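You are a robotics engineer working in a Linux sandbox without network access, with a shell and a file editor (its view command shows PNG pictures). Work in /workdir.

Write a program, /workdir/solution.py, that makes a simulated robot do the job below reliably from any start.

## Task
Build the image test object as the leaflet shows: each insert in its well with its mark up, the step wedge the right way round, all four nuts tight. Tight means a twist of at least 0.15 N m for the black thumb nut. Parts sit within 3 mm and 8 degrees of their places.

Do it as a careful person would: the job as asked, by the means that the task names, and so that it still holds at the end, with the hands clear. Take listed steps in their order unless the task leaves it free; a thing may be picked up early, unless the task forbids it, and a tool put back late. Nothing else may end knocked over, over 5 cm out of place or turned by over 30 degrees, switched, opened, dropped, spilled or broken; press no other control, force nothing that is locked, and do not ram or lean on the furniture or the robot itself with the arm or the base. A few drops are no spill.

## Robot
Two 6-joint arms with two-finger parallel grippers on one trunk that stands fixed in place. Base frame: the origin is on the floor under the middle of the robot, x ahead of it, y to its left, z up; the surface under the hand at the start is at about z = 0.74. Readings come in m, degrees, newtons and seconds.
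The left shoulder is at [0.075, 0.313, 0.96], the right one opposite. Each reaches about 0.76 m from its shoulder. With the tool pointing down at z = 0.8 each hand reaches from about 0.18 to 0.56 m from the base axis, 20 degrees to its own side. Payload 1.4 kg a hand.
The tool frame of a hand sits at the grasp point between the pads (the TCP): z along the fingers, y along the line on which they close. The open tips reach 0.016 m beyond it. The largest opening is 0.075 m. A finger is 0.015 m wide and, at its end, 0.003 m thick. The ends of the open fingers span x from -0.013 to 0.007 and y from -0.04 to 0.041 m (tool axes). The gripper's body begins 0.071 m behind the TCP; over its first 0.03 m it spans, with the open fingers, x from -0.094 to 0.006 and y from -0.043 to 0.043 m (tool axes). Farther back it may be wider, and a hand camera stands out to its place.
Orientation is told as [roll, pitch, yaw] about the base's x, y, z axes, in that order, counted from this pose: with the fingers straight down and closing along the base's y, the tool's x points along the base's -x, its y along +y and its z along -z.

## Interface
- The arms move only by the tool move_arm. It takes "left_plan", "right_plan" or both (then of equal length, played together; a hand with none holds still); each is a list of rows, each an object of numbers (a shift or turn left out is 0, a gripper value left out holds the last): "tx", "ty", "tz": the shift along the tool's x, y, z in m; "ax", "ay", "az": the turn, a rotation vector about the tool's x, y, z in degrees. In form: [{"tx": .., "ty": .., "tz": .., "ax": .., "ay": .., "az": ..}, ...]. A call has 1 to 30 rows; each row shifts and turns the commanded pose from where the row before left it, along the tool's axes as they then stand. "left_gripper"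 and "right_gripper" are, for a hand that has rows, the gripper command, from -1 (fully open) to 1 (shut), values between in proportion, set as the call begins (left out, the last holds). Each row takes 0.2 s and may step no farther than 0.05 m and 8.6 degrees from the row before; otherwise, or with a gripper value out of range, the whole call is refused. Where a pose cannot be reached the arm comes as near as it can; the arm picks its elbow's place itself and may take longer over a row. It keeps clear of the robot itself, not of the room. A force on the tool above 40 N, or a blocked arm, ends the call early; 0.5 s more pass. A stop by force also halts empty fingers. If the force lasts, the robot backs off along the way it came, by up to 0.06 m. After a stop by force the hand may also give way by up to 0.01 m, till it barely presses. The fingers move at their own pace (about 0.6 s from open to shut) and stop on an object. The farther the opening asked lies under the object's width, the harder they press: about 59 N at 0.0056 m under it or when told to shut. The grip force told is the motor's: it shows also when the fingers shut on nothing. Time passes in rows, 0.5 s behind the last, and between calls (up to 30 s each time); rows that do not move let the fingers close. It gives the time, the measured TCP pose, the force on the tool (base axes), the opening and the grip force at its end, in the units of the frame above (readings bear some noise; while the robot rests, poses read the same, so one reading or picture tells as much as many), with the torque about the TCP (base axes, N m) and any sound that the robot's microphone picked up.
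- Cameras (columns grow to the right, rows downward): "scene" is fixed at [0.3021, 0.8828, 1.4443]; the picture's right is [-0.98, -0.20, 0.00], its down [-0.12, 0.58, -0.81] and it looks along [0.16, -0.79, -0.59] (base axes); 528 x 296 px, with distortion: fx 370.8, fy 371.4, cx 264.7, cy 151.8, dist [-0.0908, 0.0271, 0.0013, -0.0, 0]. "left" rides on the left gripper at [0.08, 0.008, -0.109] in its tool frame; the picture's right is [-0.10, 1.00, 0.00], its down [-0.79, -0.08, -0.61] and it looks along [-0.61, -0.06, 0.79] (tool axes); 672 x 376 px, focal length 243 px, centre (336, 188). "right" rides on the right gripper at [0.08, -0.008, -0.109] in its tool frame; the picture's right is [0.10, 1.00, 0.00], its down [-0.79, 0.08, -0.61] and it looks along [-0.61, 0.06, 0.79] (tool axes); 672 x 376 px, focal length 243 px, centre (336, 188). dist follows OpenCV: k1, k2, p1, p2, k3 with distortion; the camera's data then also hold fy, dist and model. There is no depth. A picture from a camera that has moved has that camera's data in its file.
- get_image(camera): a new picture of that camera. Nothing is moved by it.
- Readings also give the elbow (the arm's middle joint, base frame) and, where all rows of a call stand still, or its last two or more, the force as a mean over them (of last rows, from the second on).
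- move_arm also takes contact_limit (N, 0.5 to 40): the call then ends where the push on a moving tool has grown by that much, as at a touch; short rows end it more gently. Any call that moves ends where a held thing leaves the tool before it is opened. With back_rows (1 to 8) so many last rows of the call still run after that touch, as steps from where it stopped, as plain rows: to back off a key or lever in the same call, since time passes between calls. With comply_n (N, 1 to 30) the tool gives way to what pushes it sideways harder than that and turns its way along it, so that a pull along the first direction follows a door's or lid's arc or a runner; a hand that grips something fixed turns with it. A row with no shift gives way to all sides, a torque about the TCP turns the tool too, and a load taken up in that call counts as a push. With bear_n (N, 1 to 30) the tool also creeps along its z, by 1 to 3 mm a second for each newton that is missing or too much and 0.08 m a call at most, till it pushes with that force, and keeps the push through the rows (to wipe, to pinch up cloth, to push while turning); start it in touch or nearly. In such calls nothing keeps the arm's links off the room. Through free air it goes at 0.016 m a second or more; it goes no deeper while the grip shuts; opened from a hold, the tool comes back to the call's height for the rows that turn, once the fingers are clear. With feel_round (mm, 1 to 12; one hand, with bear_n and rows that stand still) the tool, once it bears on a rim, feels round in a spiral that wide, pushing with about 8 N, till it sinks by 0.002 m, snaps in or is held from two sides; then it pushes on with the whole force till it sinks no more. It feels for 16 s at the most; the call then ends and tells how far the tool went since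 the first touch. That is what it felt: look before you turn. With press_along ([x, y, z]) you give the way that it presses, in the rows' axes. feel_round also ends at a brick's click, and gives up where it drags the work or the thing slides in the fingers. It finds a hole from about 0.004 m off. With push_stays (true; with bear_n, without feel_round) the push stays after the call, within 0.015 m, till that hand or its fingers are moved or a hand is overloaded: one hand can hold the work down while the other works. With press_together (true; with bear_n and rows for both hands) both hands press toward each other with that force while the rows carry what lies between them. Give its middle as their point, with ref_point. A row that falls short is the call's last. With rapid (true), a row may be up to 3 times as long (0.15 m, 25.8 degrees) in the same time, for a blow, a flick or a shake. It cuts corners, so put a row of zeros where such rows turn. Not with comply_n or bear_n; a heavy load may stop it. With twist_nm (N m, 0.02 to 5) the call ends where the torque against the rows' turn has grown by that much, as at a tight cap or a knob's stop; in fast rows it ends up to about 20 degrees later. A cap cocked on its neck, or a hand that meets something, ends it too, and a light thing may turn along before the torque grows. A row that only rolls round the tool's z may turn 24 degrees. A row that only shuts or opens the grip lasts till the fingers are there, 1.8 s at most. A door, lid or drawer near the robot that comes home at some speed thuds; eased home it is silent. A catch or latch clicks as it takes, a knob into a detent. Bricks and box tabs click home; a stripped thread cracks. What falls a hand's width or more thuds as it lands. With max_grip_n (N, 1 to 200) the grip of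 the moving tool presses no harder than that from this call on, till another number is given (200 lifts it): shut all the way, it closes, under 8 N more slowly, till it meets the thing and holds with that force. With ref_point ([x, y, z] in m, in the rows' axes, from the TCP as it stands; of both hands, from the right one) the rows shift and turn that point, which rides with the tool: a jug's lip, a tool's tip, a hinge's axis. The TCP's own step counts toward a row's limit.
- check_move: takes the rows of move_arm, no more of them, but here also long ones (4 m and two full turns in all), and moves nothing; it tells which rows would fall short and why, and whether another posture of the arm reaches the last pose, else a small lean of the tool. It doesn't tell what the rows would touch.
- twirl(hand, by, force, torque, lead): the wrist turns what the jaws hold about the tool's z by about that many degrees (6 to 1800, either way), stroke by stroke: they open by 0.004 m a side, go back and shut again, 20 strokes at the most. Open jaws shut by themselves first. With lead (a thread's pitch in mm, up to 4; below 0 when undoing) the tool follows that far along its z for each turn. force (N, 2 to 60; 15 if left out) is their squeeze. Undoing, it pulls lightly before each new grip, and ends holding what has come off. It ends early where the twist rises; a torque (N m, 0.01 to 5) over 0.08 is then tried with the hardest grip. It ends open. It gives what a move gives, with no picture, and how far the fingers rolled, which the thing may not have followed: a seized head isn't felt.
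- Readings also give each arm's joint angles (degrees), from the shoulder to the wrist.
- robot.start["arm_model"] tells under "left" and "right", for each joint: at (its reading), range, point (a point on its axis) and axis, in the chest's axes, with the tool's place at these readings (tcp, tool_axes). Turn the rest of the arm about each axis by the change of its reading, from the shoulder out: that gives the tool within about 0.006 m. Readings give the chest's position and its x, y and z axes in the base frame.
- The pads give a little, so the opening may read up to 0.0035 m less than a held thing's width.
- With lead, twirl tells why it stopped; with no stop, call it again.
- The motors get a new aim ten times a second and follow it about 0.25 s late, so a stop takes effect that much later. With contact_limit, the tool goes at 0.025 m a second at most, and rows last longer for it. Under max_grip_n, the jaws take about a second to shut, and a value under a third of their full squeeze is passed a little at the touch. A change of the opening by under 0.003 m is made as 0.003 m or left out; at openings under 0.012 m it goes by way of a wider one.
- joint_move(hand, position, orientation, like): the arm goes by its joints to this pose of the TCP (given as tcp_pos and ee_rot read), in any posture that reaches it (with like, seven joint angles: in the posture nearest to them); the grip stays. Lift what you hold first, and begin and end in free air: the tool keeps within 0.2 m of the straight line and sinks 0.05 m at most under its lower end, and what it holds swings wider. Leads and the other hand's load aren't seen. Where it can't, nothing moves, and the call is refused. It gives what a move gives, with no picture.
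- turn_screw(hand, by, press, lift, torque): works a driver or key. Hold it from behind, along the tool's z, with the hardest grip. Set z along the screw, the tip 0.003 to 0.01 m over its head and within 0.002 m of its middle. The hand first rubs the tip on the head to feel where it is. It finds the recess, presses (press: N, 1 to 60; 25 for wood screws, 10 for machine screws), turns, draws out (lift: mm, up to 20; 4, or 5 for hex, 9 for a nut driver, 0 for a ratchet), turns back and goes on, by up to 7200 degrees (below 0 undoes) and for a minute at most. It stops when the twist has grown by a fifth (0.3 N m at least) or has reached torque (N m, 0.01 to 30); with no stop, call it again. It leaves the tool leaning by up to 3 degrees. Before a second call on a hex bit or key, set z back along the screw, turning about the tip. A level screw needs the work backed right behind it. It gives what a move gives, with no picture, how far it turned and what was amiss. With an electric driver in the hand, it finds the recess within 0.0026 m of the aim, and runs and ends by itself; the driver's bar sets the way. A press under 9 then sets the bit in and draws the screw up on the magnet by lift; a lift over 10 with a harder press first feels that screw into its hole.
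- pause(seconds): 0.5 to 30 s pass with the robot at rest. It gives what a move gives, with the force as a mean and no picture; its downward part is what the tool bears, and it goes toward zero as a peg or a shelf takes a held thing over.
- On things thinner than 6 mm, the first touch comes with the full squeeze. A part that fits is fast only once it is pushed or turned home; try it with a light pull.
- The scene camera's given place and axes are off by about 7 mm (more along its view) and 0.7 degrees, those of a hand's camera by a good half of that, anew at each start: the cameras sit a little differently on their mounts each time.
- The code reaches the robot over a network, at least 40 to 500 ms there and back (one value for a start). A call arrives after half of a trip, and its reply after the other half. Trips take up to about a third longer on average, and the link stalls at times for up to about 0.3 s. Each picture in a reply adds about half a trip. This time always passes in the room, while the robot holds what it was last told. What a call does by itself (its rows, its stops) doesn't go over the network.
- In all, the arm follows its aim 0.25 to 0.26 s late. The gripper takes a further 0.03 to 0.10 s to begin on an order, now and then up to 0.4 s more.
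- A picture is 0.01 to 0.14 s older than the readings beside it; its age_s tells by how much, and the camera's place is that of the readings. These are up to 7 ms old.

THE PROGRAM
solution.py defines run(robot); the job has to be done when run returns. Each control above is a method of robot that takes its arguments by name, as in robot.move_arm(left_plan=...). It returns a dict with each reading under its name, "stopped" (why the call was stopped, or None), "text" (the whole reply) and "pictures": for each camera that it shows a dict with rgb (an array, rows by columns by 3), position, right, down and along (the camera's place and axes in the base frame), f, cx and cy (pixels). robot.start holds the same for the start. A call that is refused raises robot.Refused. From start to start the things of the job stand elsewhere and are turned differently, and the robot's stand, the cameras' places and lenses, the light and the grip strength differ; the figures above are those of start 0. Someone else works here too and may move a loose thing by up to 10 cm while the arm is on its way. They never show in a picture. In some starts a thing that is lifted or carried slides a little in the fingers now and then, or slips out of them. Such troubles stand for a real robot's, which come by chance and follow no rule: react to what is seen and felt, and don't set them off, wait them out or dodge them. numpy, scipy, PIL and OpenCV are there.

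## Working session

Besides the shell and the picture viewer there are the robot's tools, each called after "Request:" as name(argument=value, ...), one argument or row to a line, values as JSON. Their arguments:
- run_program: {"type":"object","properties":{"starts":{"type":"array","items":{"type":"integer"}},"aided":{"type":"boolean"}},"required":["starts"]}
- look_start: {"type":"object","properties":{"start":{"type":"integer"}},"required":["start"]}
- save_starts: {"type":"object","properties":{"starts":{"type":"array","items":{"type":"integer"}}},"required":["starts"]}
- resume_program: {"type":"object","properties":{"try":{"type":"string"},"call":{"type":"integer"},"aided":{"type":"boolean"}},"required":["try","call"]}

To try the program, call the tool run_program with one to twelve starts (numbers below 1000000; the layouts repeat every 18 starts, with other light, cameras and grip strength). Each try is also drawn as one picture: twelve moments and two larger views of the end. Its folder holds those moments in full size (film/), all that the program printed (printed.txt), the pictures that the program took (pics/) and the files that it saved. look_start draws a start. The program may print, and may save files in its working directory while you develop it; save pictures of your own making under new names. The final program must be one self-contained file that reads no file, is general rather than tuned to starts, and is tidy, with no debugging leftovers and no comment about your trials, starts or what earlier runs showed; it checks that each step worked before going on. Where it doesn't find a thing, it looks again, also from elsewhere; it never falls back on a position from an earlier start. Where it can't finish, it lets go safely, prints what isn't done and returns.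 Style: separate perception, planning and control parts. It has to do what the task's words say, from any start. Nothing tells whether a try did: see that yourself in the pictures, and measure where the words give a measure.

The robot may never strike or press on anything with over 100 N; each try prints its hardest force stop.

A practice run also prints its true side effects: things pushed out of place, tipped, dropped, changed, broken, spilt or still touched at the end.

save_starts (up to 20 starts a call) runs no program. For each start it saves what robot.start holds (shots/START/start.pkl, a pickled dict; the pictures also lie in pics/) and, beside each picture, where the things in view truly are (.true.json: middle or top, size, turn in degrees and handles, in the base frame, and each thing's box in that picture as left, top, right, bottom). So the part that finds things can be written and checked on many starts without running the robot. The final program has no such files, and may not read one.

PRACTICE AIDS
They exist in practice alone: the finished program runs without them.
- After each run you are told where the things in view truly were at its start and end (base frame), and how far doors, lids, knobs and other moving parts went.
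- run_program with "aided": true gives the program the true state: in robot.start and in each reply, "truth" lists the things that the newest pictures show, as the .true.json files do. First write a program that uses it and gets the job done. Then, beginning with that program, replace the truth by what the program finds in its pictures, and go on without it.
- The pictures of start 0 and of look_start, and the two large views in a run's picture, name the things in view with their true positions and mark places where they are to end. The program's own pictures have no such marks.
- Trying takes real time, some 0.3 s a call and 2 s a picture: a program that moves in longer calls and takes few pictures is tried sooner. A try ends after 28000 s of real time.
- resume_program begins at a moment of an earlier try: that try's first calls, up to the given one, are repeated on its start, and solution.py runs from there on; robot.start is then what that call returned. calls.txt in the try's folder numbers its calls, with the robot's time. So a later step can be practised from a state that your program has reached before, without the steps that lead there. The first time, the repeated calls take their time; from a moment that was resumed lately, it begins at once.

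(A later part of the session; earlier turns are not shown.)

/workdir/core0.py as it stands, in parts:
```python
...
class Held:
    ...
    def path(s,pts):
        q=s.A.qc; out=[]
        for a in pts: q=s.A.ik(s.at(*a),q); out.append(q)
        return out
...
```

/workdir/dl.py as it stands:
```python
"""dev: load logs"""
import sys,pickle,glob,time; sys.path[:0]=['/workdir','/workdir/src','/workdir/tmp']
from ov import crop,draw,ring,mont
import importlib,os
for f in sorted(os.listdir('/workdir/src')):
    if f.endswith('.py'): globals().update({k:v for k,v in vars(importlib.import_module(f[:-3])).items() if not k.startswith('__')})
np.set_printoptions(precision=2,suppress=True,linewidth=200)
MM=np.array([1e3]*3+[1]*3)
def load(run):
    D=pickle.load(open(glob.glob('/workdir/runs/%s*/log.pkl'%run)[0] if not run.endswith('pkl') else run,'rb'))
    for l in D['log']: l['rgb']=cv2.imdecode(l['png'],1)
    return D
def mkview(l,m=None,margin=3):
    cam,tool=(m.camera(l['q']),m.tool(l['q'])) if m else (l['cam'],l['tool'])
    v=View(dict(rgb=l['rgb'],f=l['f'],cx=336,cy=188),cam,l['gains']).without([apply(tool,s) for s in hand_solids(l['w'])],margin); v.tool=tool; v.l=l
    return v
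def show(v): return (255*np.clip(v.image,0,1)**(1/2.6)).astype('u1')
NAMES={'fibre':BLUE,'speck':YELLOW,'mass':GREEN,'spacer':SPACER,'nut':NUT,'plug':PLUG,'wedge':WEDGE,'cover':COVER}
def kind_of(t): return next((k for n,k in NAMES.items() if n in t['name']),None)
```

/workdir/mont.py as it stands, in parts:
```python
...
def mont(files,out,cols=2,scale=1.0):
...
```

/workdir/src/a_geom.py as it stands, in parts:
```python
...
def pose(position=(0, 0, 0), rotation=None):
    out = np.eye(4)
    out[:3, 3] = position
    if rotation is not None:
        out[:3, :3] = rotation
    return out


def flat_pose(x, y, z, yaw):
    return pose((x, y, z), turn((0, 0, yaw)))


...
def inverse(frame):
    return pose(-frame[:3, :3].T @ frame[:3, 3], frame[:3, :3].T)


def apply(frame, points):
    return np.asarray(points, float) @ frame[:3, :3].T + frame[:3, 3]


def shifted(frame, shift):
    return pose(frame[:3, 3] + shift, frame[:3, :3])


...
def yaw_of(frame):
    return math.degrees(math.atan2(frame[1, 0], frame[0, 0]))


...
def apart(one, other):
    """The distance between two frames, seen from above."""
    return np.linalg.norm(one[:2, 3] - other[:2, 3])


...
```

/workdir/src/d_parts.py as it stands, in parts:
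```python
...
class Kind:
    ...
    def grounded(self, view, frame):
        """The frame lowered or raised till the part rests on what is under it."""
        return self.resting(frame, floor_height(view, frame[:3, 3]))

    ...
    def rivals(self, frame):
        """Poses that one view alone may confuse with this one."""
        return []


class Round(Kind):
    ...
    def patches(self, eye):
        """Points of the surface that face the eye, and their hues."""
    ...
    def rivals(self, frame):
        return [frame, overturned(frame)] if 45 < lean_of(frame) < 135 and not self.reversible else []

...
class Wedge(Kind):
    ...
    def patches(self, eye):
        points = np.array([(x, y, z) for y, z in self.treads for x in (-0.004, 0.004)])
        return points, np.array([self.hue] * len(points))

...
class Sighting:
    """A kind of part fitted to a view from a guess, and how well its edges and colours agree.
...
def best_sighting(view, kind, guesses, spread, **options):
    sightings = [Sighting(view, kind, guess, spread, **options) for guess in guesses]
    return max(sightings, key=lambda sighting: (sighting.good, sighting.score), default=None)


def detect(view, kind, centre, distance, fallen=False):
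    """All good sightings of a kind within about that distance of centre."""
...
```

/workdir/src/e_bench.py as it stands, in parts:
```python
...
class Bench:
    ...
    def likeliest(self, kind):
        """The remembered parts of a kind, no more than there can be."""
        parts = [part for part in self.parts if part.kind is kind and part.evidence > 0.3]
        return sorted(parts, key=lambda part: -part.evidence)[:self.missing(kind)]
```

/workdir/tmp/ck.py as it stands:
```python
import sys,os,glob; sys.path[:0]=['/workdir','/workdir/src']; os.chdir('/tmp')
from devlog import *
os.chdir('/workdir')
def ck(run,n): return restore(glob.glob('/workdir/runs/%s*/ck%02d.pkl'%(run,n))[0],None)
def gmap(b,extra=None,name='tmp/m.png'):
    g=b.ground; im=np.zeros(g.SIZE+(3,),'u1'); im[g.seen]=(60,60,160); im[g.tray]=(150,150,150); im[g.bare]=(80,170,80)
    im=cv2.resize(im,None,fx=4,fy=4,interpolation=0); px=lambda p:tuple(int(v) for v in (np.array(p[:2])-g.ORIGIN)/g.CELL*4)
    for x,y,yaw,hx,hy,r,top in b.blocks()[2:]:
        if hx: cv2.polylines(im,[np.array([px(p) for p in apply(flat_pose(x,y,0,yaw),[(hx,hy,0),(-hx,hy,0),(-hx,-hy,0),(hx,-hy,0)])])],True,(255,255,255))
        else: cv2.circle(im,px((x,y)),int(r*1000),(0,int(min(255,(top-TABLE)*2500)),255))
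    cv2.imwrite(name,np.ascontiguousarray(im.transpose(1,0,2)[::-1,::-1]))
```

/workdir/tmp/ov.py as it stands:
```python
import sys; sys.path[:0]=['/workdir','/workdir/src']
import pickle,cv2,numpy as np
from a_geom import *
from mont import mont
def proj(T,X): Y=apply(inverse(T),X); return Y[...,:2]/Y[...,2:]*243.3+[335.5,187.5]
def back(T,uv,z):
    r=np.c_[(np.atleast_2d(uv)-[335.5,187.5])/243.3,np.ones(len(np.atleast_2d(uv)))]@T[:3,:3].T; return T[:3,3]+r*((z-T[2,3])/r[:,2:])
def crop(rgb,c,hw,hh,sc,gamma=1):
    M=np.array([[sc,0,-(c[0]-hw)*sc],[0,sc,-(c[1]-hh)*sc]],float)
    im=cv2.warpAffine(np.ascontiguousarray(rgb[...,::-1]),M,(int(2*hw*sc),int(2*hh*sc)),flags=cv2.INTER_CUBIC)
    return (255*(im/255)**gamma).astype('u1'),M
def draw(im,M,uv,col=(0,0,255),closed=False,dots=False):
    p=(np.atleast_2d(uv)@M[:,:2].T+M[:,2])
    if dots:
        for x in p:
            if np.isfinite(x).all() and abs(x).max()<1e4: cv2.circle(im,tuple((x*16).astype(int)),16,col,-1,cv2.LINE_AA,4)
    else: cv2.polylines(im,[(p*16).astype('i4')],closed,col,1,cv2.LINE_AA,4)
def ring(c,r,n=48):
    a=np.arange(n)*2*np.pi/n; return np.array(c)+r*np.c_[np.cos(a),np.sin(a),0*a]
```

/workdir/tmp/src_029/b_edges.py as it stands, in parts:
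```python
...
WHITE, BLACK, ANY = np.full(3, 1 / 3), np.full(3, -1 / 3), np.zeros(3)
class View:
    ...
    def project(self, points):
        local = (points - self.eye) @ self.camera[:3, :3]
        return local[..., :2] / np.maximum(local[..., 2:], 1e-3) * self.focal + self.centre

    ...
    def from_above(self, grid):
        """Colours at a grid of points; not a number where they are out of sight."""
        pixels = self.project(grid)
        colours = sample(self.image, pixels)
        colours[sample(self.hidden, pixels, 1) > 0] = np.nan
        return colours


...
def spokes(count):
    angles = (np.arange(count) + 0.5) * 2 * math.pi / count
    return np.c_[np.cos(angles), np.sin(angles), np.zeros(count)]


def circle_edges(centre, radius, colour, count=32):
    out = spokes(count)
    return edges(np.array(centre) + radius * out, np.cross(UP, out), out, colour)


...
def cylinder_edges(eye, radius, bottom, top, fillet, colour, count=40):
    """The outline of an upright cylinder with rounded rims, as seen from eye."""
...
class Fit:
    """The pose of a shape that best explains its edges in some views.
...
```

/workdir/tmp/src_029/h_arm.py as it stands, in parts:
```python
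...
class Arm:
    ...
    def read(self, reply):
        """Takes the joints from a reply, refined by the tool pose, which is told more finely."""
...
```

View /workdir/tmp/m.png

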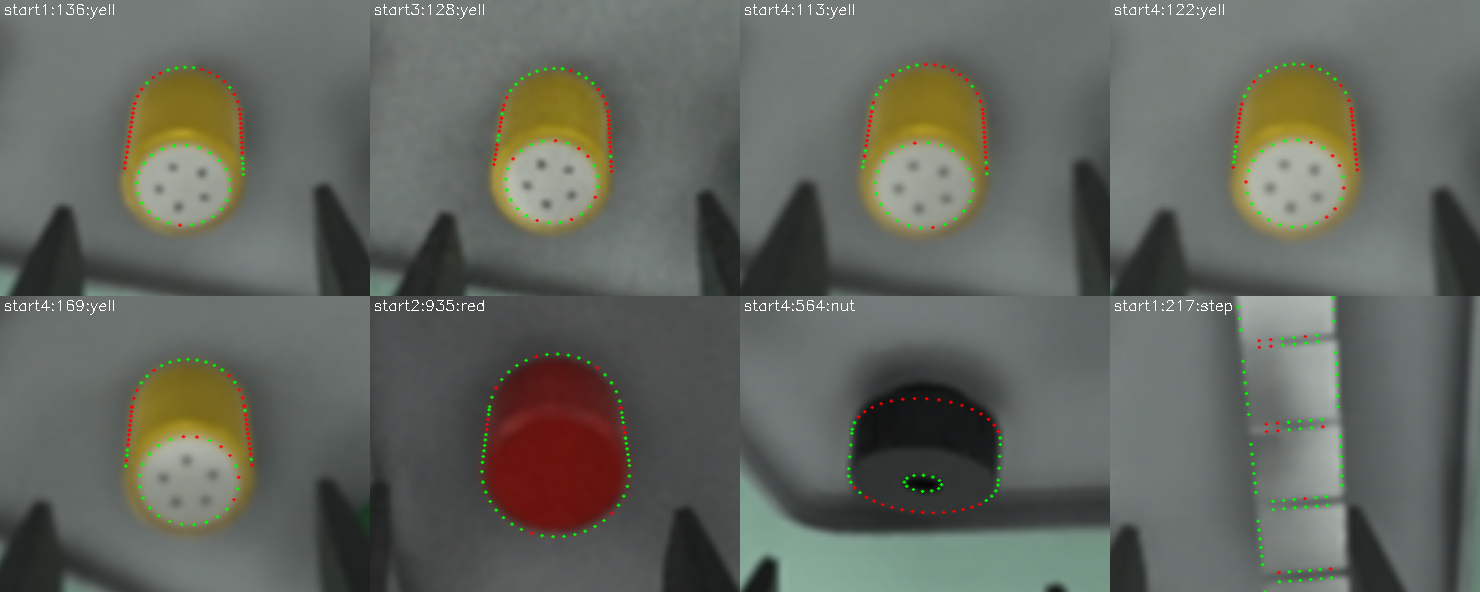

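```bash
cd /workdir && grep -h " height" runs/030*/dev.txt | awk '{for(i=1;i<=NF;i++) if($i=="true") f=1; print}' | tr -s ' ' | grep -v "true $" | sed 's/height //; s/ [0-9]*s\]/]/' | awk '{printf "%s | ", $0; if (NR%3==0) print ""}' | cut -c1-200; ./r v3 030_start1 2 1 217 223
```

```text
[87] -0.0 q0.97 c0.90 s1.00 true [0.1 1.3 0. 0. ] | [99] -0.3 q1.00 c0.96 s1.00 true [-0.1 0.9 0. 0. ] | [134] -0.3 q0.84 c0.85 s1.00 true [-0.3 0.4 0. 1. ] | 
[154] -1.1 q0.71 c0.99 s1.00 true [-0.8 0.9 0. -0. ] | [166] -0.5 q0.79 c0.98 s1.00 true [0. 0.5 0. 0. ] | [178] -0.5 q0.84 c0.90 s1.00 true [-0.6 1.1 0. 0. ] | 
[190] -0.0 q0.87 c0.90 s1.00 true [-0.6 0.6 0. -0. ] | [203] -0.1 q0.95 c0.85 s1.00 true [-0.1 0.2 0. -0. ] | [215] -0.2 q0.89 c0.95 s1.00 true [-0.4 -0.2 0. 0. ] | 
[258] -0.5 q0.77 c1.00 s1.00 true [-0.2 1.1 0. 0. ] | [271] 0.9 q0.88 c0.96 s0.73 true [-0.4 -0.2 1. -0. ] | [284] None q0.81 c0.32 s0.74 true [ 0.4 1.2 1. -0. ] | 
[286] 1.0 q0.79 c0.74 s0.75 true [ 0.4 1.2 1. -0. ] | [299] 0.5 q0.83 c0.89 s0.73 true [ -0.4 -108.2 1. -0. ] | [312] -0.0 q0.92 c0.56 s0.73 true [-1.1 0.8 1. 0. ] | 
[336] -0.4 q0.72 c1.00 s0.75 true [-1.1 0.9 0.5 0. ] | [703] -1.6 q0.87 c0.77 s1.00 true [-0.1 1. 0. -0. ] | [82] -0.4 q0.84 c0.92 s1.00 true [ 0.2 0.1 0. -2. ] | 
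[94] -1.2 q1.00 c0.92 s1.00 true [ 0.7 0.5 0. -2. ] | [108] 0.0 q0.95 c0.99 s1.00 true [-0.2 -0.9 0. -1. ] | [120] 0.2 q0.74 c0.98 s1.00 true [ 0.3 0.5 0. -1. ] | 
[147] -0.0 q0.87 c0.98 s1.00 true [-0.4 0.1 0. -1. ] | [161] -0.2 q0.79 c0.98 s1.00 true [-0.9 0.4 0. 0. ] | [173] -0.7 q0.97 c0.90 s1.00 true [ 1.1 -0.2 0. 0. ] | 
[185] -0.9 q0.87 c0.74 s1.00 true [ 0.6 0. 0. -0. ] | [197] -0.1 q1.00 c0.89 s1.00 true [-0. -0.4 0. 0. ] | [216] 0.3 q0.87 c1.00 s1.00 true [ 0.3 -4.5 6. 0. ] | 
[243] None q0.51 c0.79 s0.73 true [-10.6 -8.9 1. -0. ] | [245] None q0.25 c0.14 s0.74 true [-10.6 -8.9 1. -0. ] | [247] None q0.48 c0.52 s0.70 true [-10.6 -8.9 1. -0. ] | 
[337] 1.4 q0.87 c0.64 s0.75 true [ 0.6 -1.5 1. -0. ] | [440] 0.0 q0.88 c0.76 s0.74 true [-1.6 1.7 1. 0. ] | [454] -0.6 q0.92 c0.93 s0.73 true [ 0.4 -0. 1. -0. ] | 
[467] 1.0 q0.92 c0.88 s0.73 true [-0.1 1. 1. -0. ] | [480] 0.1 q0.79 c1.00 s0.68 true [0. 0. 1.5 1. ] | [890] 0.4 q0.77 c0.96 s1.00 true [ 0.2 0.9 0. -0. ] | 
[913] 0.2 q0.85 c0.97 s1.00 true [0.1 0.3 0. 0. ] | [931] 0.1 q0.75 c0.96 s1.00 true [-0.1 -0.7 0. 0. ] | [92] -1.5 q0.95 c0.86 s1.00 true [ 0.1 -1.1 0. 0. ] | 
[105] -1.1 q0.95 c0.96 s1.00 true [-0.3 -0.5 0. 2. ] | [126] -0.2 q1.00 c0.91 s1.00 true [-0.8 -0.8 0. 1. ] | [147] -1.1 q0.82 c0.99 s1.00 true [ 0.7 -0.1 0. 0. ] | 
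[159] -0.1 q0.87 c0.98 s1.00 true [-0.8 -0.3 0. 1. ] | [171] 0.1 q0.89 c0.98 s1.00 true [-0.8 -0.9 0. 0. ] | [183] -0.3 q0.95 c0.86 s1.00 true [ 0.1 -1. 0. -0. ] | 
[195] -0.1 q0.87 c0.78 s1.00 true [-0.6 0.5 0. 0. ] | [207] -0.2 q0.89 c0.93 s1.00 true [-0.1 0.1 0. 0. ] | [219] -0.1 q0.99 c1.00 s1.00 true [-0.6 -0.2 0. 0. ] | 
[238] None q0.77 c0.49 s0.76 true [-0.5 -0.1 1. 0. ] | [240] -0.1 q0.66 c0.71 s0.74 true [-0.5 -0.1 1. 0. ] | [253] 1.7 q0.80 c0.93 s0.74 true [-0.6 -0.7 1. -0. ] | 
[268] None q0.87 c0.37 s0.75 true [ -0.5 -108.1 1. 0. ] | [270] 1.6 q0.80 c0.90 s0.74 true [ -0.5 -108.1 1. 0. ] | [283] 1.6 q0.85 c0.90 s0.73 true [-0.6 -1. 1. 0. ] | 
[309] 0.5 q0.68 c1.00 s0.63 true [-1.1 -0.8 0.5 0. ] | [87] -0.4 q0.87 c0.91 s1.00 true [-0.3 -0.9 0. 1. ] | [99] -0.9 q0.89 c0.90 s1.00 true [ 0. -0.6 0. 0. ] | 
[111] -0.9 q0.95 c0.91 s1.00 true [0.3 0.8 0. 0. ] | [213] -1.5 q0.76 c0.99 s1.00 true [ 0.7 -0.5 0. 1. ] | [225] -0.7 q0.87 c0.99 s1.00 true [ 0. -0.2 0. 0. ] | 
[237] -0.7 q0.74 c0.98 s1.00 true [0.3 0.1 0. 1. ] | [249] -0.2 q0.89 c0.87 s1.00 true [ 0.7 -0.2 0. 0. ] | [267] -0.6 q0.74 c0.91 s1.00 true [-0. -0.9 0. 0. ] | 
[281] 1.0 q0.87 c0.89 s1.00 true [-0.7 -0.6 0. -0. ] | [293] -0.9 q0.86 c1.00 s1.00 true [-0.3 1.1 0. 0. ] | [306] None q0.70 c0.26 s0.74 true [-0.1 -1. 1. 0. ] | 
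[308] 1.1 q0.69 c0.69 s0.75 true [-0.1 -1. 1. 0. ] | [321] 1.1 q0.79 c0.97 s0.73 true [0.2 0. 1. 0. ] | [334] None q0.78 c0.49 s0.75 true [ -0.1 -109. 1. 0. ] | 
[336] 1.7 q0.82 c0.87 s0.75 true [ -0.1 -109. 1. 0. ] | [349] 1.0 q0.82 c0.85 s0.73 true [-0.1 -0. 1. 0. ] | [375] 0.4 q0.70 c1.00 s0.84 true [ 1. -1. 0.5 0. ] | 
```

View /workdir/tmp/m.png

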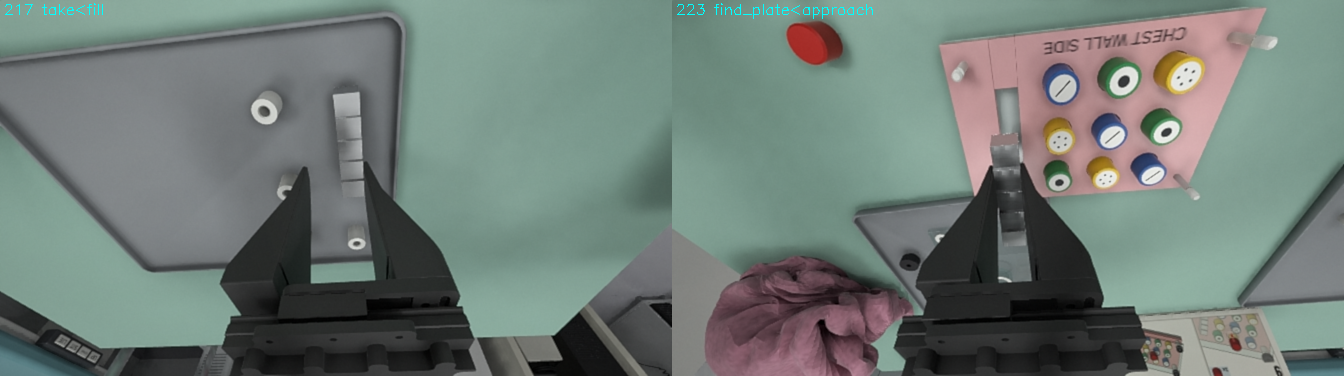

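```bash
cd /workdir && ls runs/030_start2 | head -40 | tr '\n' ' '; python3 - <<'E'
import sys; sys.path.insert(0,'/workdir')
from dl import *
D=load('030_start2'); last=None
for l in D['log']:
    for t in l['truth'] or []:
        if 'wedge' in t['name'] and l['call']>190:
            s=str({a:b for a,b in t.items() if a not in('name','box','size')})
            if s!=last: print(l['call'],s)
            last=s
D=load('030_start4'); last=None
for l in D['log']:
    tp=[t for t in l['truth'] or [] if 'insert plate' in t['name']]
    s=str([(t['name'][-7:],t['yaw']) for t in l['truth'] or [] if 'fibre' in t['name']]+[t['yaw'] for t in tp])
    if l['call']>110 and s!=last and s.count('(')==3: print(l['call'],s); last=s
E
./r v3 030_start2 3 .8 199 205 209 216 297 440
```

```text
calls.txt ck01.pkl ck02.pkl ck03.pkl ck04.pkl ck05.pkl ck06.pkl ck07.pkl ck08.pkl ck09.pkl ck10.pkl ck11.pkl ck12.pkl ck13.pkl ck14.pkl ck15.pkl ck16.pkl ck17.pkl ck18.pkl ck19.pkl ck20.pkl dev.txt film film.png log.pkl pics printed.txt solution.py 191 {'centre': [0.441, 0.254, 0.758], 'yaw': 0.0, 'tilt': 0, 'foot_top_z': [0.744, 0.772]}
209 {'centre': [0.333, 0.05, 0.814], 'yaw': 103.0, 'tilt': 2, 'foot_top_z': [0.798, 0.829]}
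216 {'centre': [0.337, 0.051, 0.77], 'yaw': 103.0, 'tilt': 10, 'foot_top_z': [0.75, 0.79]}
499 {'centre': [0.337, 0.05, 0.77], 'yaw': 102.0, 'tilt': 10, 'foot_top_z': [0.75, 0.789]}
567 {'centre': [0.337, 0.05, 0.77], 'yaw': 101.0, 'tilt': 10, 'foot_top_z': [0.75, 0.789]}
591 {'centre': [0.337, 0.05, 0.769], 'yaw': 101.0, 'tilt': 10, 'foot_top_z': [0.75, 0.789]}
608 {'centre': [0.336, 0.05, 0.769], 'yaw': 101.0, 'tilt': 10, 'foot_top_z': [0.75, 0.789]}
630 {'centre': [0.334, 0.049, 0.769], 'yaw': 102.0, 'tilt': 10, 'foot_top_z': [0.75, 0.789]}
671 {'centre': [0.329, 0.046, 0.769], 'yaw': 104.0, 'tilt': 9, 'foot_top_z': [0.75, 0.789]}
678 {'centre': [0.328, 0.045, 0.769], 'yaw': 105.0, 'tilt': 9, 'foot_top_z': [0.75, 0.789]}
704 {'centre': [0.329, 0.046, 0.769], 'yaw': 104.0, 'tilt': 9, 'foot_top_z': [0.75, 0.789]}
730 {'centre': [0.328, 0.045, 0.769], 'yaw': 104.0, 'tilt': 9, 'foot_top_z': [0.75, 0.789]}
775 {'centre': [0.327, 0.046, 0.764], 'yaw': 105.0, 'tilt': 0, 'foot_top_z': [0.75, 0.778]}
845 {'centre': [0.327, 0.047, 0.764], 'yaw': 105.0, 'tilt': 0, 'foot_top_z': [0.75, 0.778]}
913 {'centre': [0.332, 0.048, 0.764], 'yaw': 103.0, 'tilt': 0, 'foot_top_z': [0.75, 0.778]}
931 {'centre': [0.333, 0.048, 0.764], 'yaw': 102.0, 'tilt': 0, 'foot_top_z': [0.75, 0.778]}
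111 [(' insert', -91.0), (' insert', -92.0), (' insert', -92.0), 88.0]
391 [(' insert', -86.0), (' insert', -92.0), (' insert', -92.0), 87.0]
403 [(' insert', -85.0), (' insert', -91.0), (' insert', -93.0), 87.0]
443 [(' insert', -85.0), (' insert', -90.0), (' insert', -92.0), 88.0]
532 [(' insert', -84.0), (' insert', -92.0), (' insert', -94.0), 87.0]
814 [(' insert', -84.0), (' insert', -92.0), (' insert', -94.0), 88.0]
```

View /workdir/tmp/m.png

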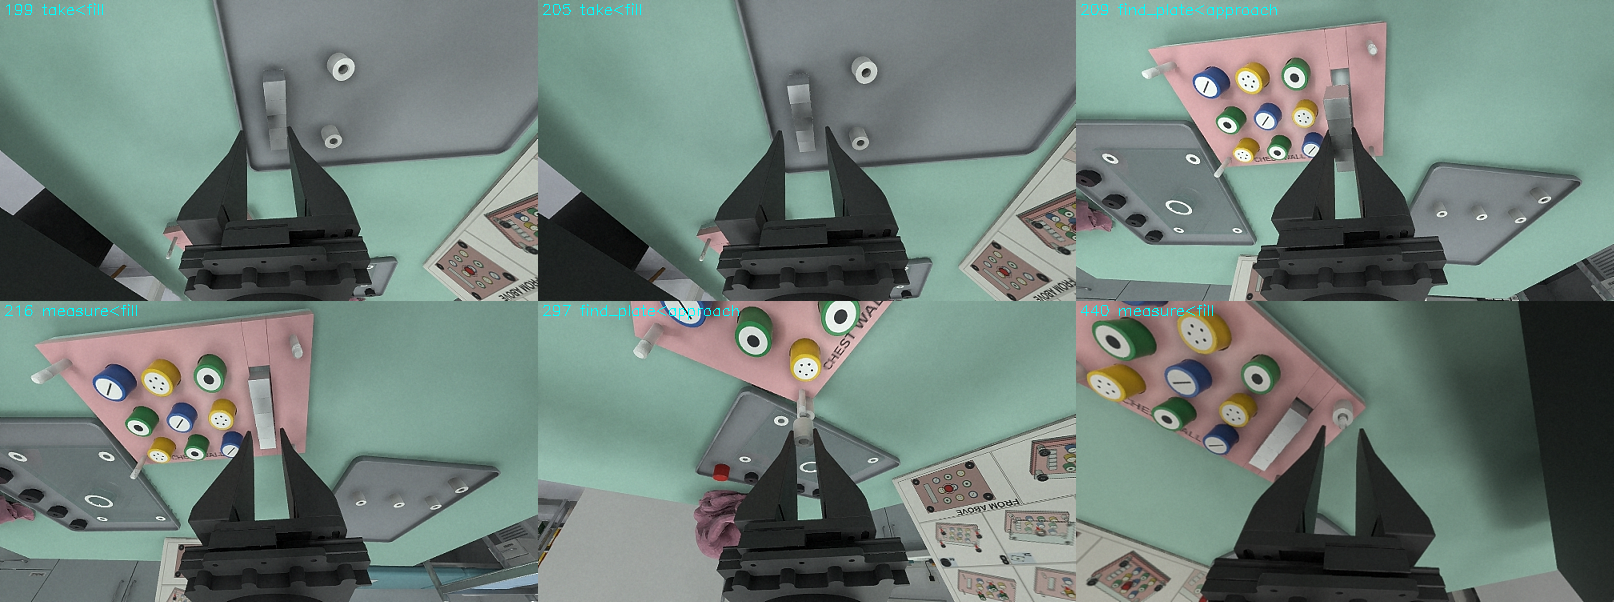

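```bash
cd /workdir && cat > tmp/w1.py <<'E'
exec(open('/workdir/tmp/ck.py').read())
import dl
run,n,call=sys.argv[1],int(sys.argv[2]),int(sys.argv[3])
job=ck(run,n); D=dl.load(run); l=next(l for l in D['log'] if l['call']==call); v=dl.mkview(l)
t=[t for l in D['log'] if l['call']<=call for t in l['truth'] or [] if 'wedge' in t['name']][-1]; T=flat_pose(*t['centre'],t['yaw'])
p=job.bench.likeliest(WEDGE)[0]; loc=lambda P:np.r_[(inverse(T)@P)[:3,3]*1e3,yaw_of(inverse(T)@P)]
print('before',loc(p.pose),len(p.views))
g=WEDGE.grounded(v,p.pose); print('grounded',loc(g))
ss=[Sighting(v,WEDGE,shifted(g,s),[0.006, 0.006, 0.001, 0.3, 0.3, 5]) for s in np.vstack([np.zeros(3), 0.005 * spokes(6), 0.011 * spokes(12)])]
for s in sorted(ss,key=lambda s:-s.score)[:6]: print(' ',loc(s.pose),'q%.2f sc%.0f'%(s.quality,s.score))
b=max(ss,key=lambda s:s.score)
for r in WEDGE.rivals(b.pose):
    tr=[Sighting(w,WEDGE,r,[.003]*3+[.3,.3,3]) for w in [v]+p.views]; print(loc(r),loc(tr[0].pose),[round(s.score) for s in tr])
E
./r w1 030_start1 10 217;  ./lg 030_start2 "grasp|confirm" | grep wedge; ./r w1 030_start2 10 199
```

```text
before [ 2.72 -1.71 -1.18  0.27] 3
grounded [ 2.72 -1.71  0.01  0.27]
  [-6.39 -5.67 -0.72  0.27] q0.85 sc84
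  [-6.39 -5.71 -0.66  0.25] q0.85 sc84
  [-6.46  9.35  1.31  0.2 ] q0.68 sc53
  [-6.47  2.84 -0.21  0.35] q0.40 sc10
  [-1.1  -5.79 -0.57  0.98] q0.33 sc-0
  [-1.22  9.74  0.76  1.88] q0.29 sc-7
[ -6.26 -34.47  -0.66   0.27] [ -6.26 -34.59  -6.43   0.25] [33, -19, -35, 30]
[ -6.33 -20.07  -0.69   0.27] [ -6.33 -20.05  -3.74   0.24] [52, -29, -28, 46]
[-6.39 -5.67 -0.72  0.27] [-6.39 -5.63 -0.83  0.27] [84, -15, -24, 69]
[-6.46  8.73 -0.75  0.27] [-6.45  8.97  1.87  0.23] [59, -17, -30, 39]
[-6.53 23.13 -0.78  0.27] [-6.53 23.46  4.79  0.21] [33, -13, -26, -7]
[  -6.53   23.13   -0.78 -179.73] [ -6.1   22.26  -4.88 179.52] [18, -15, -25, -10]
[  -6.46    8.73   -0.75 -179.73] [ -6.21   6.53  -3.63 179.51] [34, -20, -24, -10]
[  -6.39   -5.67   -0.72 -179.73] [ -6.25  -7.58  -5.54 179.53] [47, -23, -15, -4]
[  -6.33  -20.07   -0.69 -179.73] [ -6.31 -19.33  -3.28 179.6 ] [23, -36, -20, 3]
[  -6.26  -34.47   -0.66 -179.73] [  -6.34  -30.69   -1.2  -179.74] [28, -26, -25, 8]
[197 430s] grasp 0 step wedge [43.5 25.4 75.5] ('L', 0, False)
[199 434s] confirm step wedge True d [9.6 13.9 0.8 0.3 -0. -0.6] err [4. 14.4 -1.7]
[199 434s] grasp 1 step wedge [44.5 26.8 75.6] ('L', 0, False)
[201 438s] confirm step wedge True d [0.4 16.4 5.3 0. 0. -0.1] err [4.5 30.8 3.6]
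[201 438s] grasp 1 step wedge [44.5 28.5 76.2] ('L', 0, False)
[203 441s] confirm step wedge True d [0. -28.1 -5.5 -0.1 0. 0.2] err [4.5 2.7 -1.9]
[203 441s] grasp 0 step wedge [44.5 25.7 75.6] ('L', 0, False)
[205 444s] confirm step wedge True d [-0. -0.5 0.6 0.2 0. -0.] err [4.5 2.2 -1.3]
before [-5.52  0.47 -2.52  0.72] 3
grounded [-5.52  0.47  0.14  0.72]
  [ 4.04  2.71 -0.99  0.14] q0.94 sc53
  [ 4.03  2.68 -1.04  0.15] q0.93 sc52
  [4.05 4.41 0.31 0.29] q0.76 sc37
  [  4.26 -10.75   0.47   0.9 ] q0.61 sc21
  [-12.01   9.21   0.35  -0.01] q0.52 sc20
  [-11.96   9.23   0.34   0.08] q0.51 sc19
[  4.11 -26.09  -1.21   0.14] [  4.86 -23.5    0.18   1.69] [12, -10, -9, 2]
[  4.08 -11.69  -1.1    0.14] [  4.44 -10.39   4.59   1.73] [16, -9, -12, 2]
[ 4.04  2.71 -0.99  0.14] [ 4.04  2.27 -1.91  0.14] [47, 3, 1, 11]
[ 4.   17.11 -0.88  0.14] [ 4.04 14.41 -1.7   0.1 ] [43, -4, -12, 29]
[ 3.97 31.51 -0.77  0.14] [ 3.96 29.29  1.86  0.34] [22, -6, -17, 18]
[   3.97   31.51   -0.77 -179.86] [   3.91   28.66   -3.73 -179.66] [-4, -16, -16, -17]
[   4.     17.11   -0.88 -179.86] [   4.11   12.72   -3.92 -179.1 ] [8, -20, -16, 1]
[   4.04    2.71   -0.99 -179.86] [   4.21    2.75   -1.75 -178.6 ] [7, -23, -6, 2]
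[   4.08  -11.69   -1.1  -179.86] [   4.53  -11.24    0.66 -178.65] [3, -18, -14, 11]
[   4.11  -26.09   -1.21 -179.86] [   4.44  -27.72   -5.3  -179.15] [-16, -20, 1, 0]
```

```bash
cd /workdir && ./lg 030_start2 "move|close|STOP" 140 | awk -F'[[ ]' '($2>373 && $2<400)'; python3 - <<'E'
import sys; sys.path.insert(0,'/workdir')
from dl import *
D=load('030_start2')
for m in D['moves']:
    if m['call'] in (376,377,378,385,398): d=m['d']; print(m['call'],d['right_tcp_pos'],d['right_ee_rot'],d['right_grip_width'],d['right_gripper_force'],d['right_contact_force'],d['text'][:0], [x for x in d['text'].splitlines() if 'stop' in x][:1])
E
./r v3 030_start2 3 .8 339 375 396
```

```text
[374 820s] move travel<take 6 miss [0.8 -1.1 1.4 0.1 -0.3 -0.2] w35.2 z783.3
[376 823s] move slide<take 6 miss [2.2 0.4 6.7 0.2 -0.2 -0.2] w35.2 z766.7
[377 825s] STOPPED stopped in row 1 (right hand): the force on the tool passed its limit at 40 N (the readings are from after the stop); the
[380 830s] move slide<free_hand<complete 8 miss [-0.7 -0.7 -1.9 -0.1 0.1 -0.] w5.9 z828.1
[382 833s] move travel<take 5 miss [-1.8 -0.5 -0.8 -0.2 0.4 -0.2] w34.0 z783.7
[384 836s] move slide<take 6 miss [1.4 0.9 8.1 0.3 -0.2 -0.] w34.0 z766.3
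[385 838s] close w0.0 23.4
[388 843s] move slide<free_hand<complete 8 miss [2. 0.9 -0. 0.1 -0.4 -0.] w5.9 z830.0
[395 863s] move travel<take 21 miss [1.3 -0.2 -1.4 -0.1 -0.1 0.] w32.9 z780.8
[397 866s] move slide<take 6 miss [0.7 0. 8.2 0.1 -0.2 0.] w32.9 z766.2
[398 868s] STOPPED stopped in row 1 (right hand): the held thing left the tool; the commanded pose is now the measured one
376 [0.4414, -0.0922, 0.7693] [1.6, 0.8, -16.4] 0.0352 0.0 [3.2, 0.6, 3.4]  []
377 [0.4428, -0.0919, 0.7731] [1.9, 0.2, -16.3] 0.0 33.2 [2.2, 0.3, -0.1]  ['stops so far: 1, the hardest at 40 N']
378 [0.4429, -0.0919, 0.773] [1.9, 0.2, -16.3] 0.0 33.2 [1.5, 0.4, 0.5]  ['stops so far: 1, the hardest at 40 N']
385 [0.445, -0.0909, 0.7717] [2.0, -0.2, -16.1] 0.0 23.4 [3.5, 0.6, 5.1]  ['stops so far: 1, the hardest at 40 N']
398 [0.4447, -0.0927, 0.7725] [1.5, 0.3, -16.2] 0.0 27.9 [-0.3, -0.1, -0.4]  ['stops so far: 1, the hardest at 40 N']
```

View /workdir/tmp/m.png

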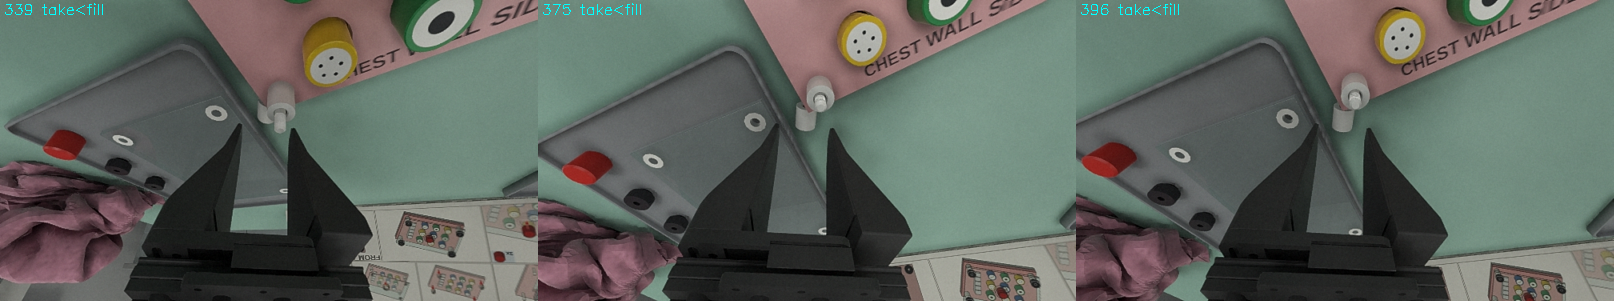

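```bash
cd /workdir && grep -h "slide<take" runs/030*/dev.txt | sed 's/.*miss \[//; s/\].*//' | awk '{printf "%s ", $3}' | tr ' ' '\n' | sort -n | tr '\n' ' '; echo; cat > tmp/n7.py <<'E'
from dl import *
import b_edges
def through(eye,pts,r,lo,hi):
    s=eye-pts; sl=s[:,:2]/s[:,2:]; z=np.clip(pts[:,2]-(pts[:,:2]*sl).sum(1)/(np.square(sl).sum(1)+1e-9),lo,hi)
    return np.linalg.norm(pts[:,:2]+sl*(z-pts[:,2])[:,None],axis=1)<r
ims=[]
for run,call in (('030_start4',564),('030_start3',610),('030_start3',575),('030_start3',522)):
    D=load(run); l=next(l for l in D['log'] if l['call']==call); v=mkview(l); c=apply(l['tool'],(0,0,.011))
    s=[s for s in detect(v,NUT,c,.1)]; P=min(s,key=lambda s:apart(s.pose,l['tool'])).pose if s else pose((*c[:2],TRAY_FLOOR+.007))
    res=[]
    for rn in (.006,.007,.008,.009):
      for nk in (.005,.0057,.0065):
        def shape(eye):
            h=cylinder_edges(eye,.0121,nk-.007,.007,.0006,BLACK); n=cylinder_edges(eye,rn,-.007,nk-.007,.0003,BLACK,28)
            return np.vstack([h[~through(eye,h[:,:3],rn,-.007,nk-.007)],n[~through(eye,n[:,:3],.0121,nk-.007,.007)],circle_edges((0,0,.007),.003,BLACK,12)])
        f=max((Fit([v],shape,shifted(P,d),[.006,.006,.001,.3,.3,5]) for d in np.vstack([np.zeros(3),.005*spokes(6)])),key=lambda f:f.support); res.append((f.quality,rn,nk,f))
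    print(call,[(round(q,2),rn*1e3,nk*1e3) for q,rn,nk,f in sorted(res,key=lambda r:-r[0])[:5]]); f=max(res,key=lambda r:r[0])[3]; m=f.matches[0]
    im,M=crop((255*np.clip(v.image*3,0,1)**(1/2.6)).astype('u1'),v.project(f.pose[:3,3]),32,26,5.8); uv=v.project(apply(f.pose,m.local)); draw(im,M,uv[f.agree>.5],(0,255,0),dots=True); draw(im,M,uv[f.agree<=.5],(0,0,255),dots=True); ims.append(im)
mont(ims,'tmp/m.png',4,1)
E
./r n7
```

```text
-5.2 -2.7 -2.5 -2.4 -1.9 -1.8 -1.8 -1.6 -1.5 -1.4 -1.4 -1.3 -1.2 -1.2 -1. -1. -1. -1. -0.9 -0.8 -0.8 -0.8 -0.7 -0.7 -0.7 -0.6 -0.6 -0.6 -0.4 -0.4 -0.4 -0.3 -0.3 -0.3 -0.3 -0.3 -0.2 -0.2 -0.1 -0. -0. 0. 0.1 0.1 0.1 0.2 0.2 0.2 0.2 0.2 0.2 0.2 0.2 0.2 0.3 0.3 0.4 0.4 0.5 0.5 0.5 0.5 0.6 0.6 0.7 0.7 0.7 0.7 0.7 0.8 0.8 0.9 1. 1. 1.1 1.2 1.2 1.2 1.2 1.3 1.3 1.4 1.5 1.5 1.6 1.6 1.6 1.6 1.7 1.9 2. 2. 2.1 2.3 2.4 2.6 2.7 2.8 2.9 3. 3. 3.6 4. 4.8 5.3 5.4 6.7 8. 8.1 8.2 
564 [(np.float64(0.63), 7.0, 5.0), (np.float64(0.6), 7.0, 5.7), (np.float64(0.59), 8.0, 5.0), (np.float64(0.57), 8.0, 5.7), (np.float64(0.57), 6.0, 5.0)]
610 [(np.float64(0.88), 6.0, 5.0), (np.float64(0.86), 7.0, 5.0), (np.float64(0.86), 8.0, 5.0), (np.float64(0.8), 8.0, 5.7), (np.float64(0.79), 7.0, 6.5)]
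575 [(np.float64(0.77), 9.0, 5.0), (np.float64(0.76), 8.0, 5.0), (np.float64(0.75), 7.0, 5.0), (np.float64(0.73), 6.0, 5.0), (np.float64(0.73), 7.0, 5.7)]
522 [(np.float64(0.9), 6.0, 5.0), (np.float64(0.9), 7.0, 5.0), (np.float64(0.89), 8.0, 5.0), (np.float64(0.88), 8.0, 5.7), (np.float64(0.85), 9.0, 5.0)]
```

View /workdir/tmp/m.png

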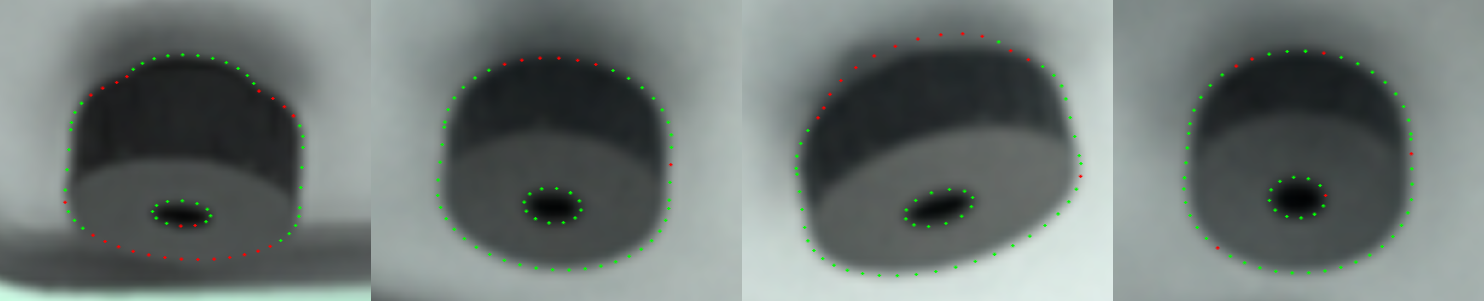

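```bash
cd /workdir && grep -h "CONTACT nut" runs/030*/dev.txt | awk '{printf "%s ", $NF}'; echo; grep -h "THREADED" runs/030*/dev.txt | awk '{printf "%s ", substr($NF,1,1)}'; echo; cat > tmp/y1.py <<'E'
from dl import *
cases={k:[] for k in (YELLOW,BLUE,GREEN,PLUG)}
for run in ('030_start1','030_start2','030_start3','030_start4'):
  D=load(run)
  for l in D['log'][::2]:
    v=None
    for t in l['truth'] or []:
        k=kind_of(t)
        if k in cases and t['tilt']<3 and np.linalg.norm(t['centre']-l['cam'][:3,3])<.3 and len(l['filled'])<15-99*0 or (k is PLUG and t['tilt']<3 and np.linalg.norm(t['centre']-l['cam'][:3,3])<.3):
            if t['centre'][2]>.7625 and t['centre'][2]<.77: continue
            v=v or mkview(l); cases[k].append((v,pose(t['centre'])))
def test(k,c):
    old=k.contrast; k.contrast=np.array(c)
    if len(k.top): k.top[:,9:]=-k.contrast
    out=[]
    for v,P in cases[k][::max(1,len(cases[k])//50)]:
        b=best_sighting(v,k,[shifted(P,s) for s in np.vstack([np.zeros(3),.005*spokes(4)])],[.006,.006,.002,.3,.3,5])
        if b.share>.8:
            pts,h=k.patches(apply(inverse(b.pose),v.eye)); col=v.from_above(apply(b.pose,pts)[None])[0]; col=col[(h==k.hue).all(1)]
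            out.append((b.quality,b.colour,*np.nanmedian((col+5e-4)/(col+5e-4).sum(1,keepdims=True),0)))
    out=np.array(out); print(k.name,c,len(out),'q',np.percentile(out[:,0],[5,25,50]),'c',np.percentile(out[:,1],[5,25,50]),'hue',np.percentile(out[:,2:],[10,50,90],axis=0).round(2).tolist())
for c in ((0,0,-1),(0,.9,-1),(0,.5,-1),(.4,.3,-1),(.25,.25,-1)): test(YELLOW,c)
test(BLUE,BLUE.contrast); test(GREEN,GREEN.contrast); test(PLUG,PLUG.contrast)
E
./r y1 2>&1 | grep -v Warn
```

```text
2.4 2.9 2.8 1.5 3.4 3.9 2.0 2.2 4.0 0.6 4.0 4.0 3.7 4.0 4.0 4.0 4.0 3.6 0.4 4.0 3.8 0.4 4.0 4.0 2.6 4.0 4.0 3.6 4.0 4.0 2.3 4.0 4.0 1.5 4.0 4.0 1.0 4.0 4.0 0.7 3.9 3.2 1.2 4.0 4.0 4.0 4.0 4.0 3.8 4.0 4.0 3.5 4.0 4.0 2.6 4.0 4.0 2.2 4.0 4.0 1.8 4.0 4.0 0.9 4.0 4.0 0.5 
T T T T T T T T T T F F F F F F F F F F F F F F F F F F F F F F F F F F F F F F F T T F F F F F F F F F F F F F F F F F F F F F F F F 
  return np.nanmean(a, axis, out=out, keepdims=keepdims)
yellow insert (0, 0, -1) 34 q [0.37 0.56 0.67] c [0.99 1.   1.  ] hue [[nan, nan, nan], [nan, nan, nan], [nan, nan, nan]]
yellow insert (0, 0.9, -1) 34 q [0.6  0.65 0.69] c [0.99 1.   1.  ] hue [[nan, nan, nan], [nan, nan, nan], [nan, nan, nan]]
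yellow insert (0, 0.5, -1) 34 q [0.71 0.79 0.82] c [0.99 1.   1.  ] hue [[nan, nan, nan], [nan, nan, nan], [nan, nan, nan]]
yellow insert (0.4, 0.3, -1) 34 q [0.68 0.73 0.77] c [0.99 1.   1.  ] hue [[nan, nan, nan], [nan, nan, nan], [nan, nan, nan]]
yellow insert (0.25, 0.25, -1) 34 q [0.75 0.79 0.82] c [0.99 1.   1.  ] hue [[nan, nan, nan], [nan, nan, nan], [nan, nan, nan]]
blue insert [-0.6 -0.4  0. ] 33 q [0.22 0.88 0.91] c [0.66 0.96 0.99] hue [[0.04, 0.21, 0.71], [0.05, 0.22, 0.73], [0.06, 0.23, 0.74]]
green insert [-0.5  0.  -0.5] 40 q [0.73 0.86 0.91] c [0.93 0.95 0.97] hue [[0.06, 0.74, 0.17], [0.07, 0.75, 0.18], [0.08, 0.76, 0.19]]
red plug [ 0.  -0.6 -0.4] 22 q [0.69 0.81 0.85] c [0.57 0.67 0.84] hue [[0.76, 0.02, 0.01], [0.91, 0.05, 0.04], [0.97, 0.13, 0.11]]
```

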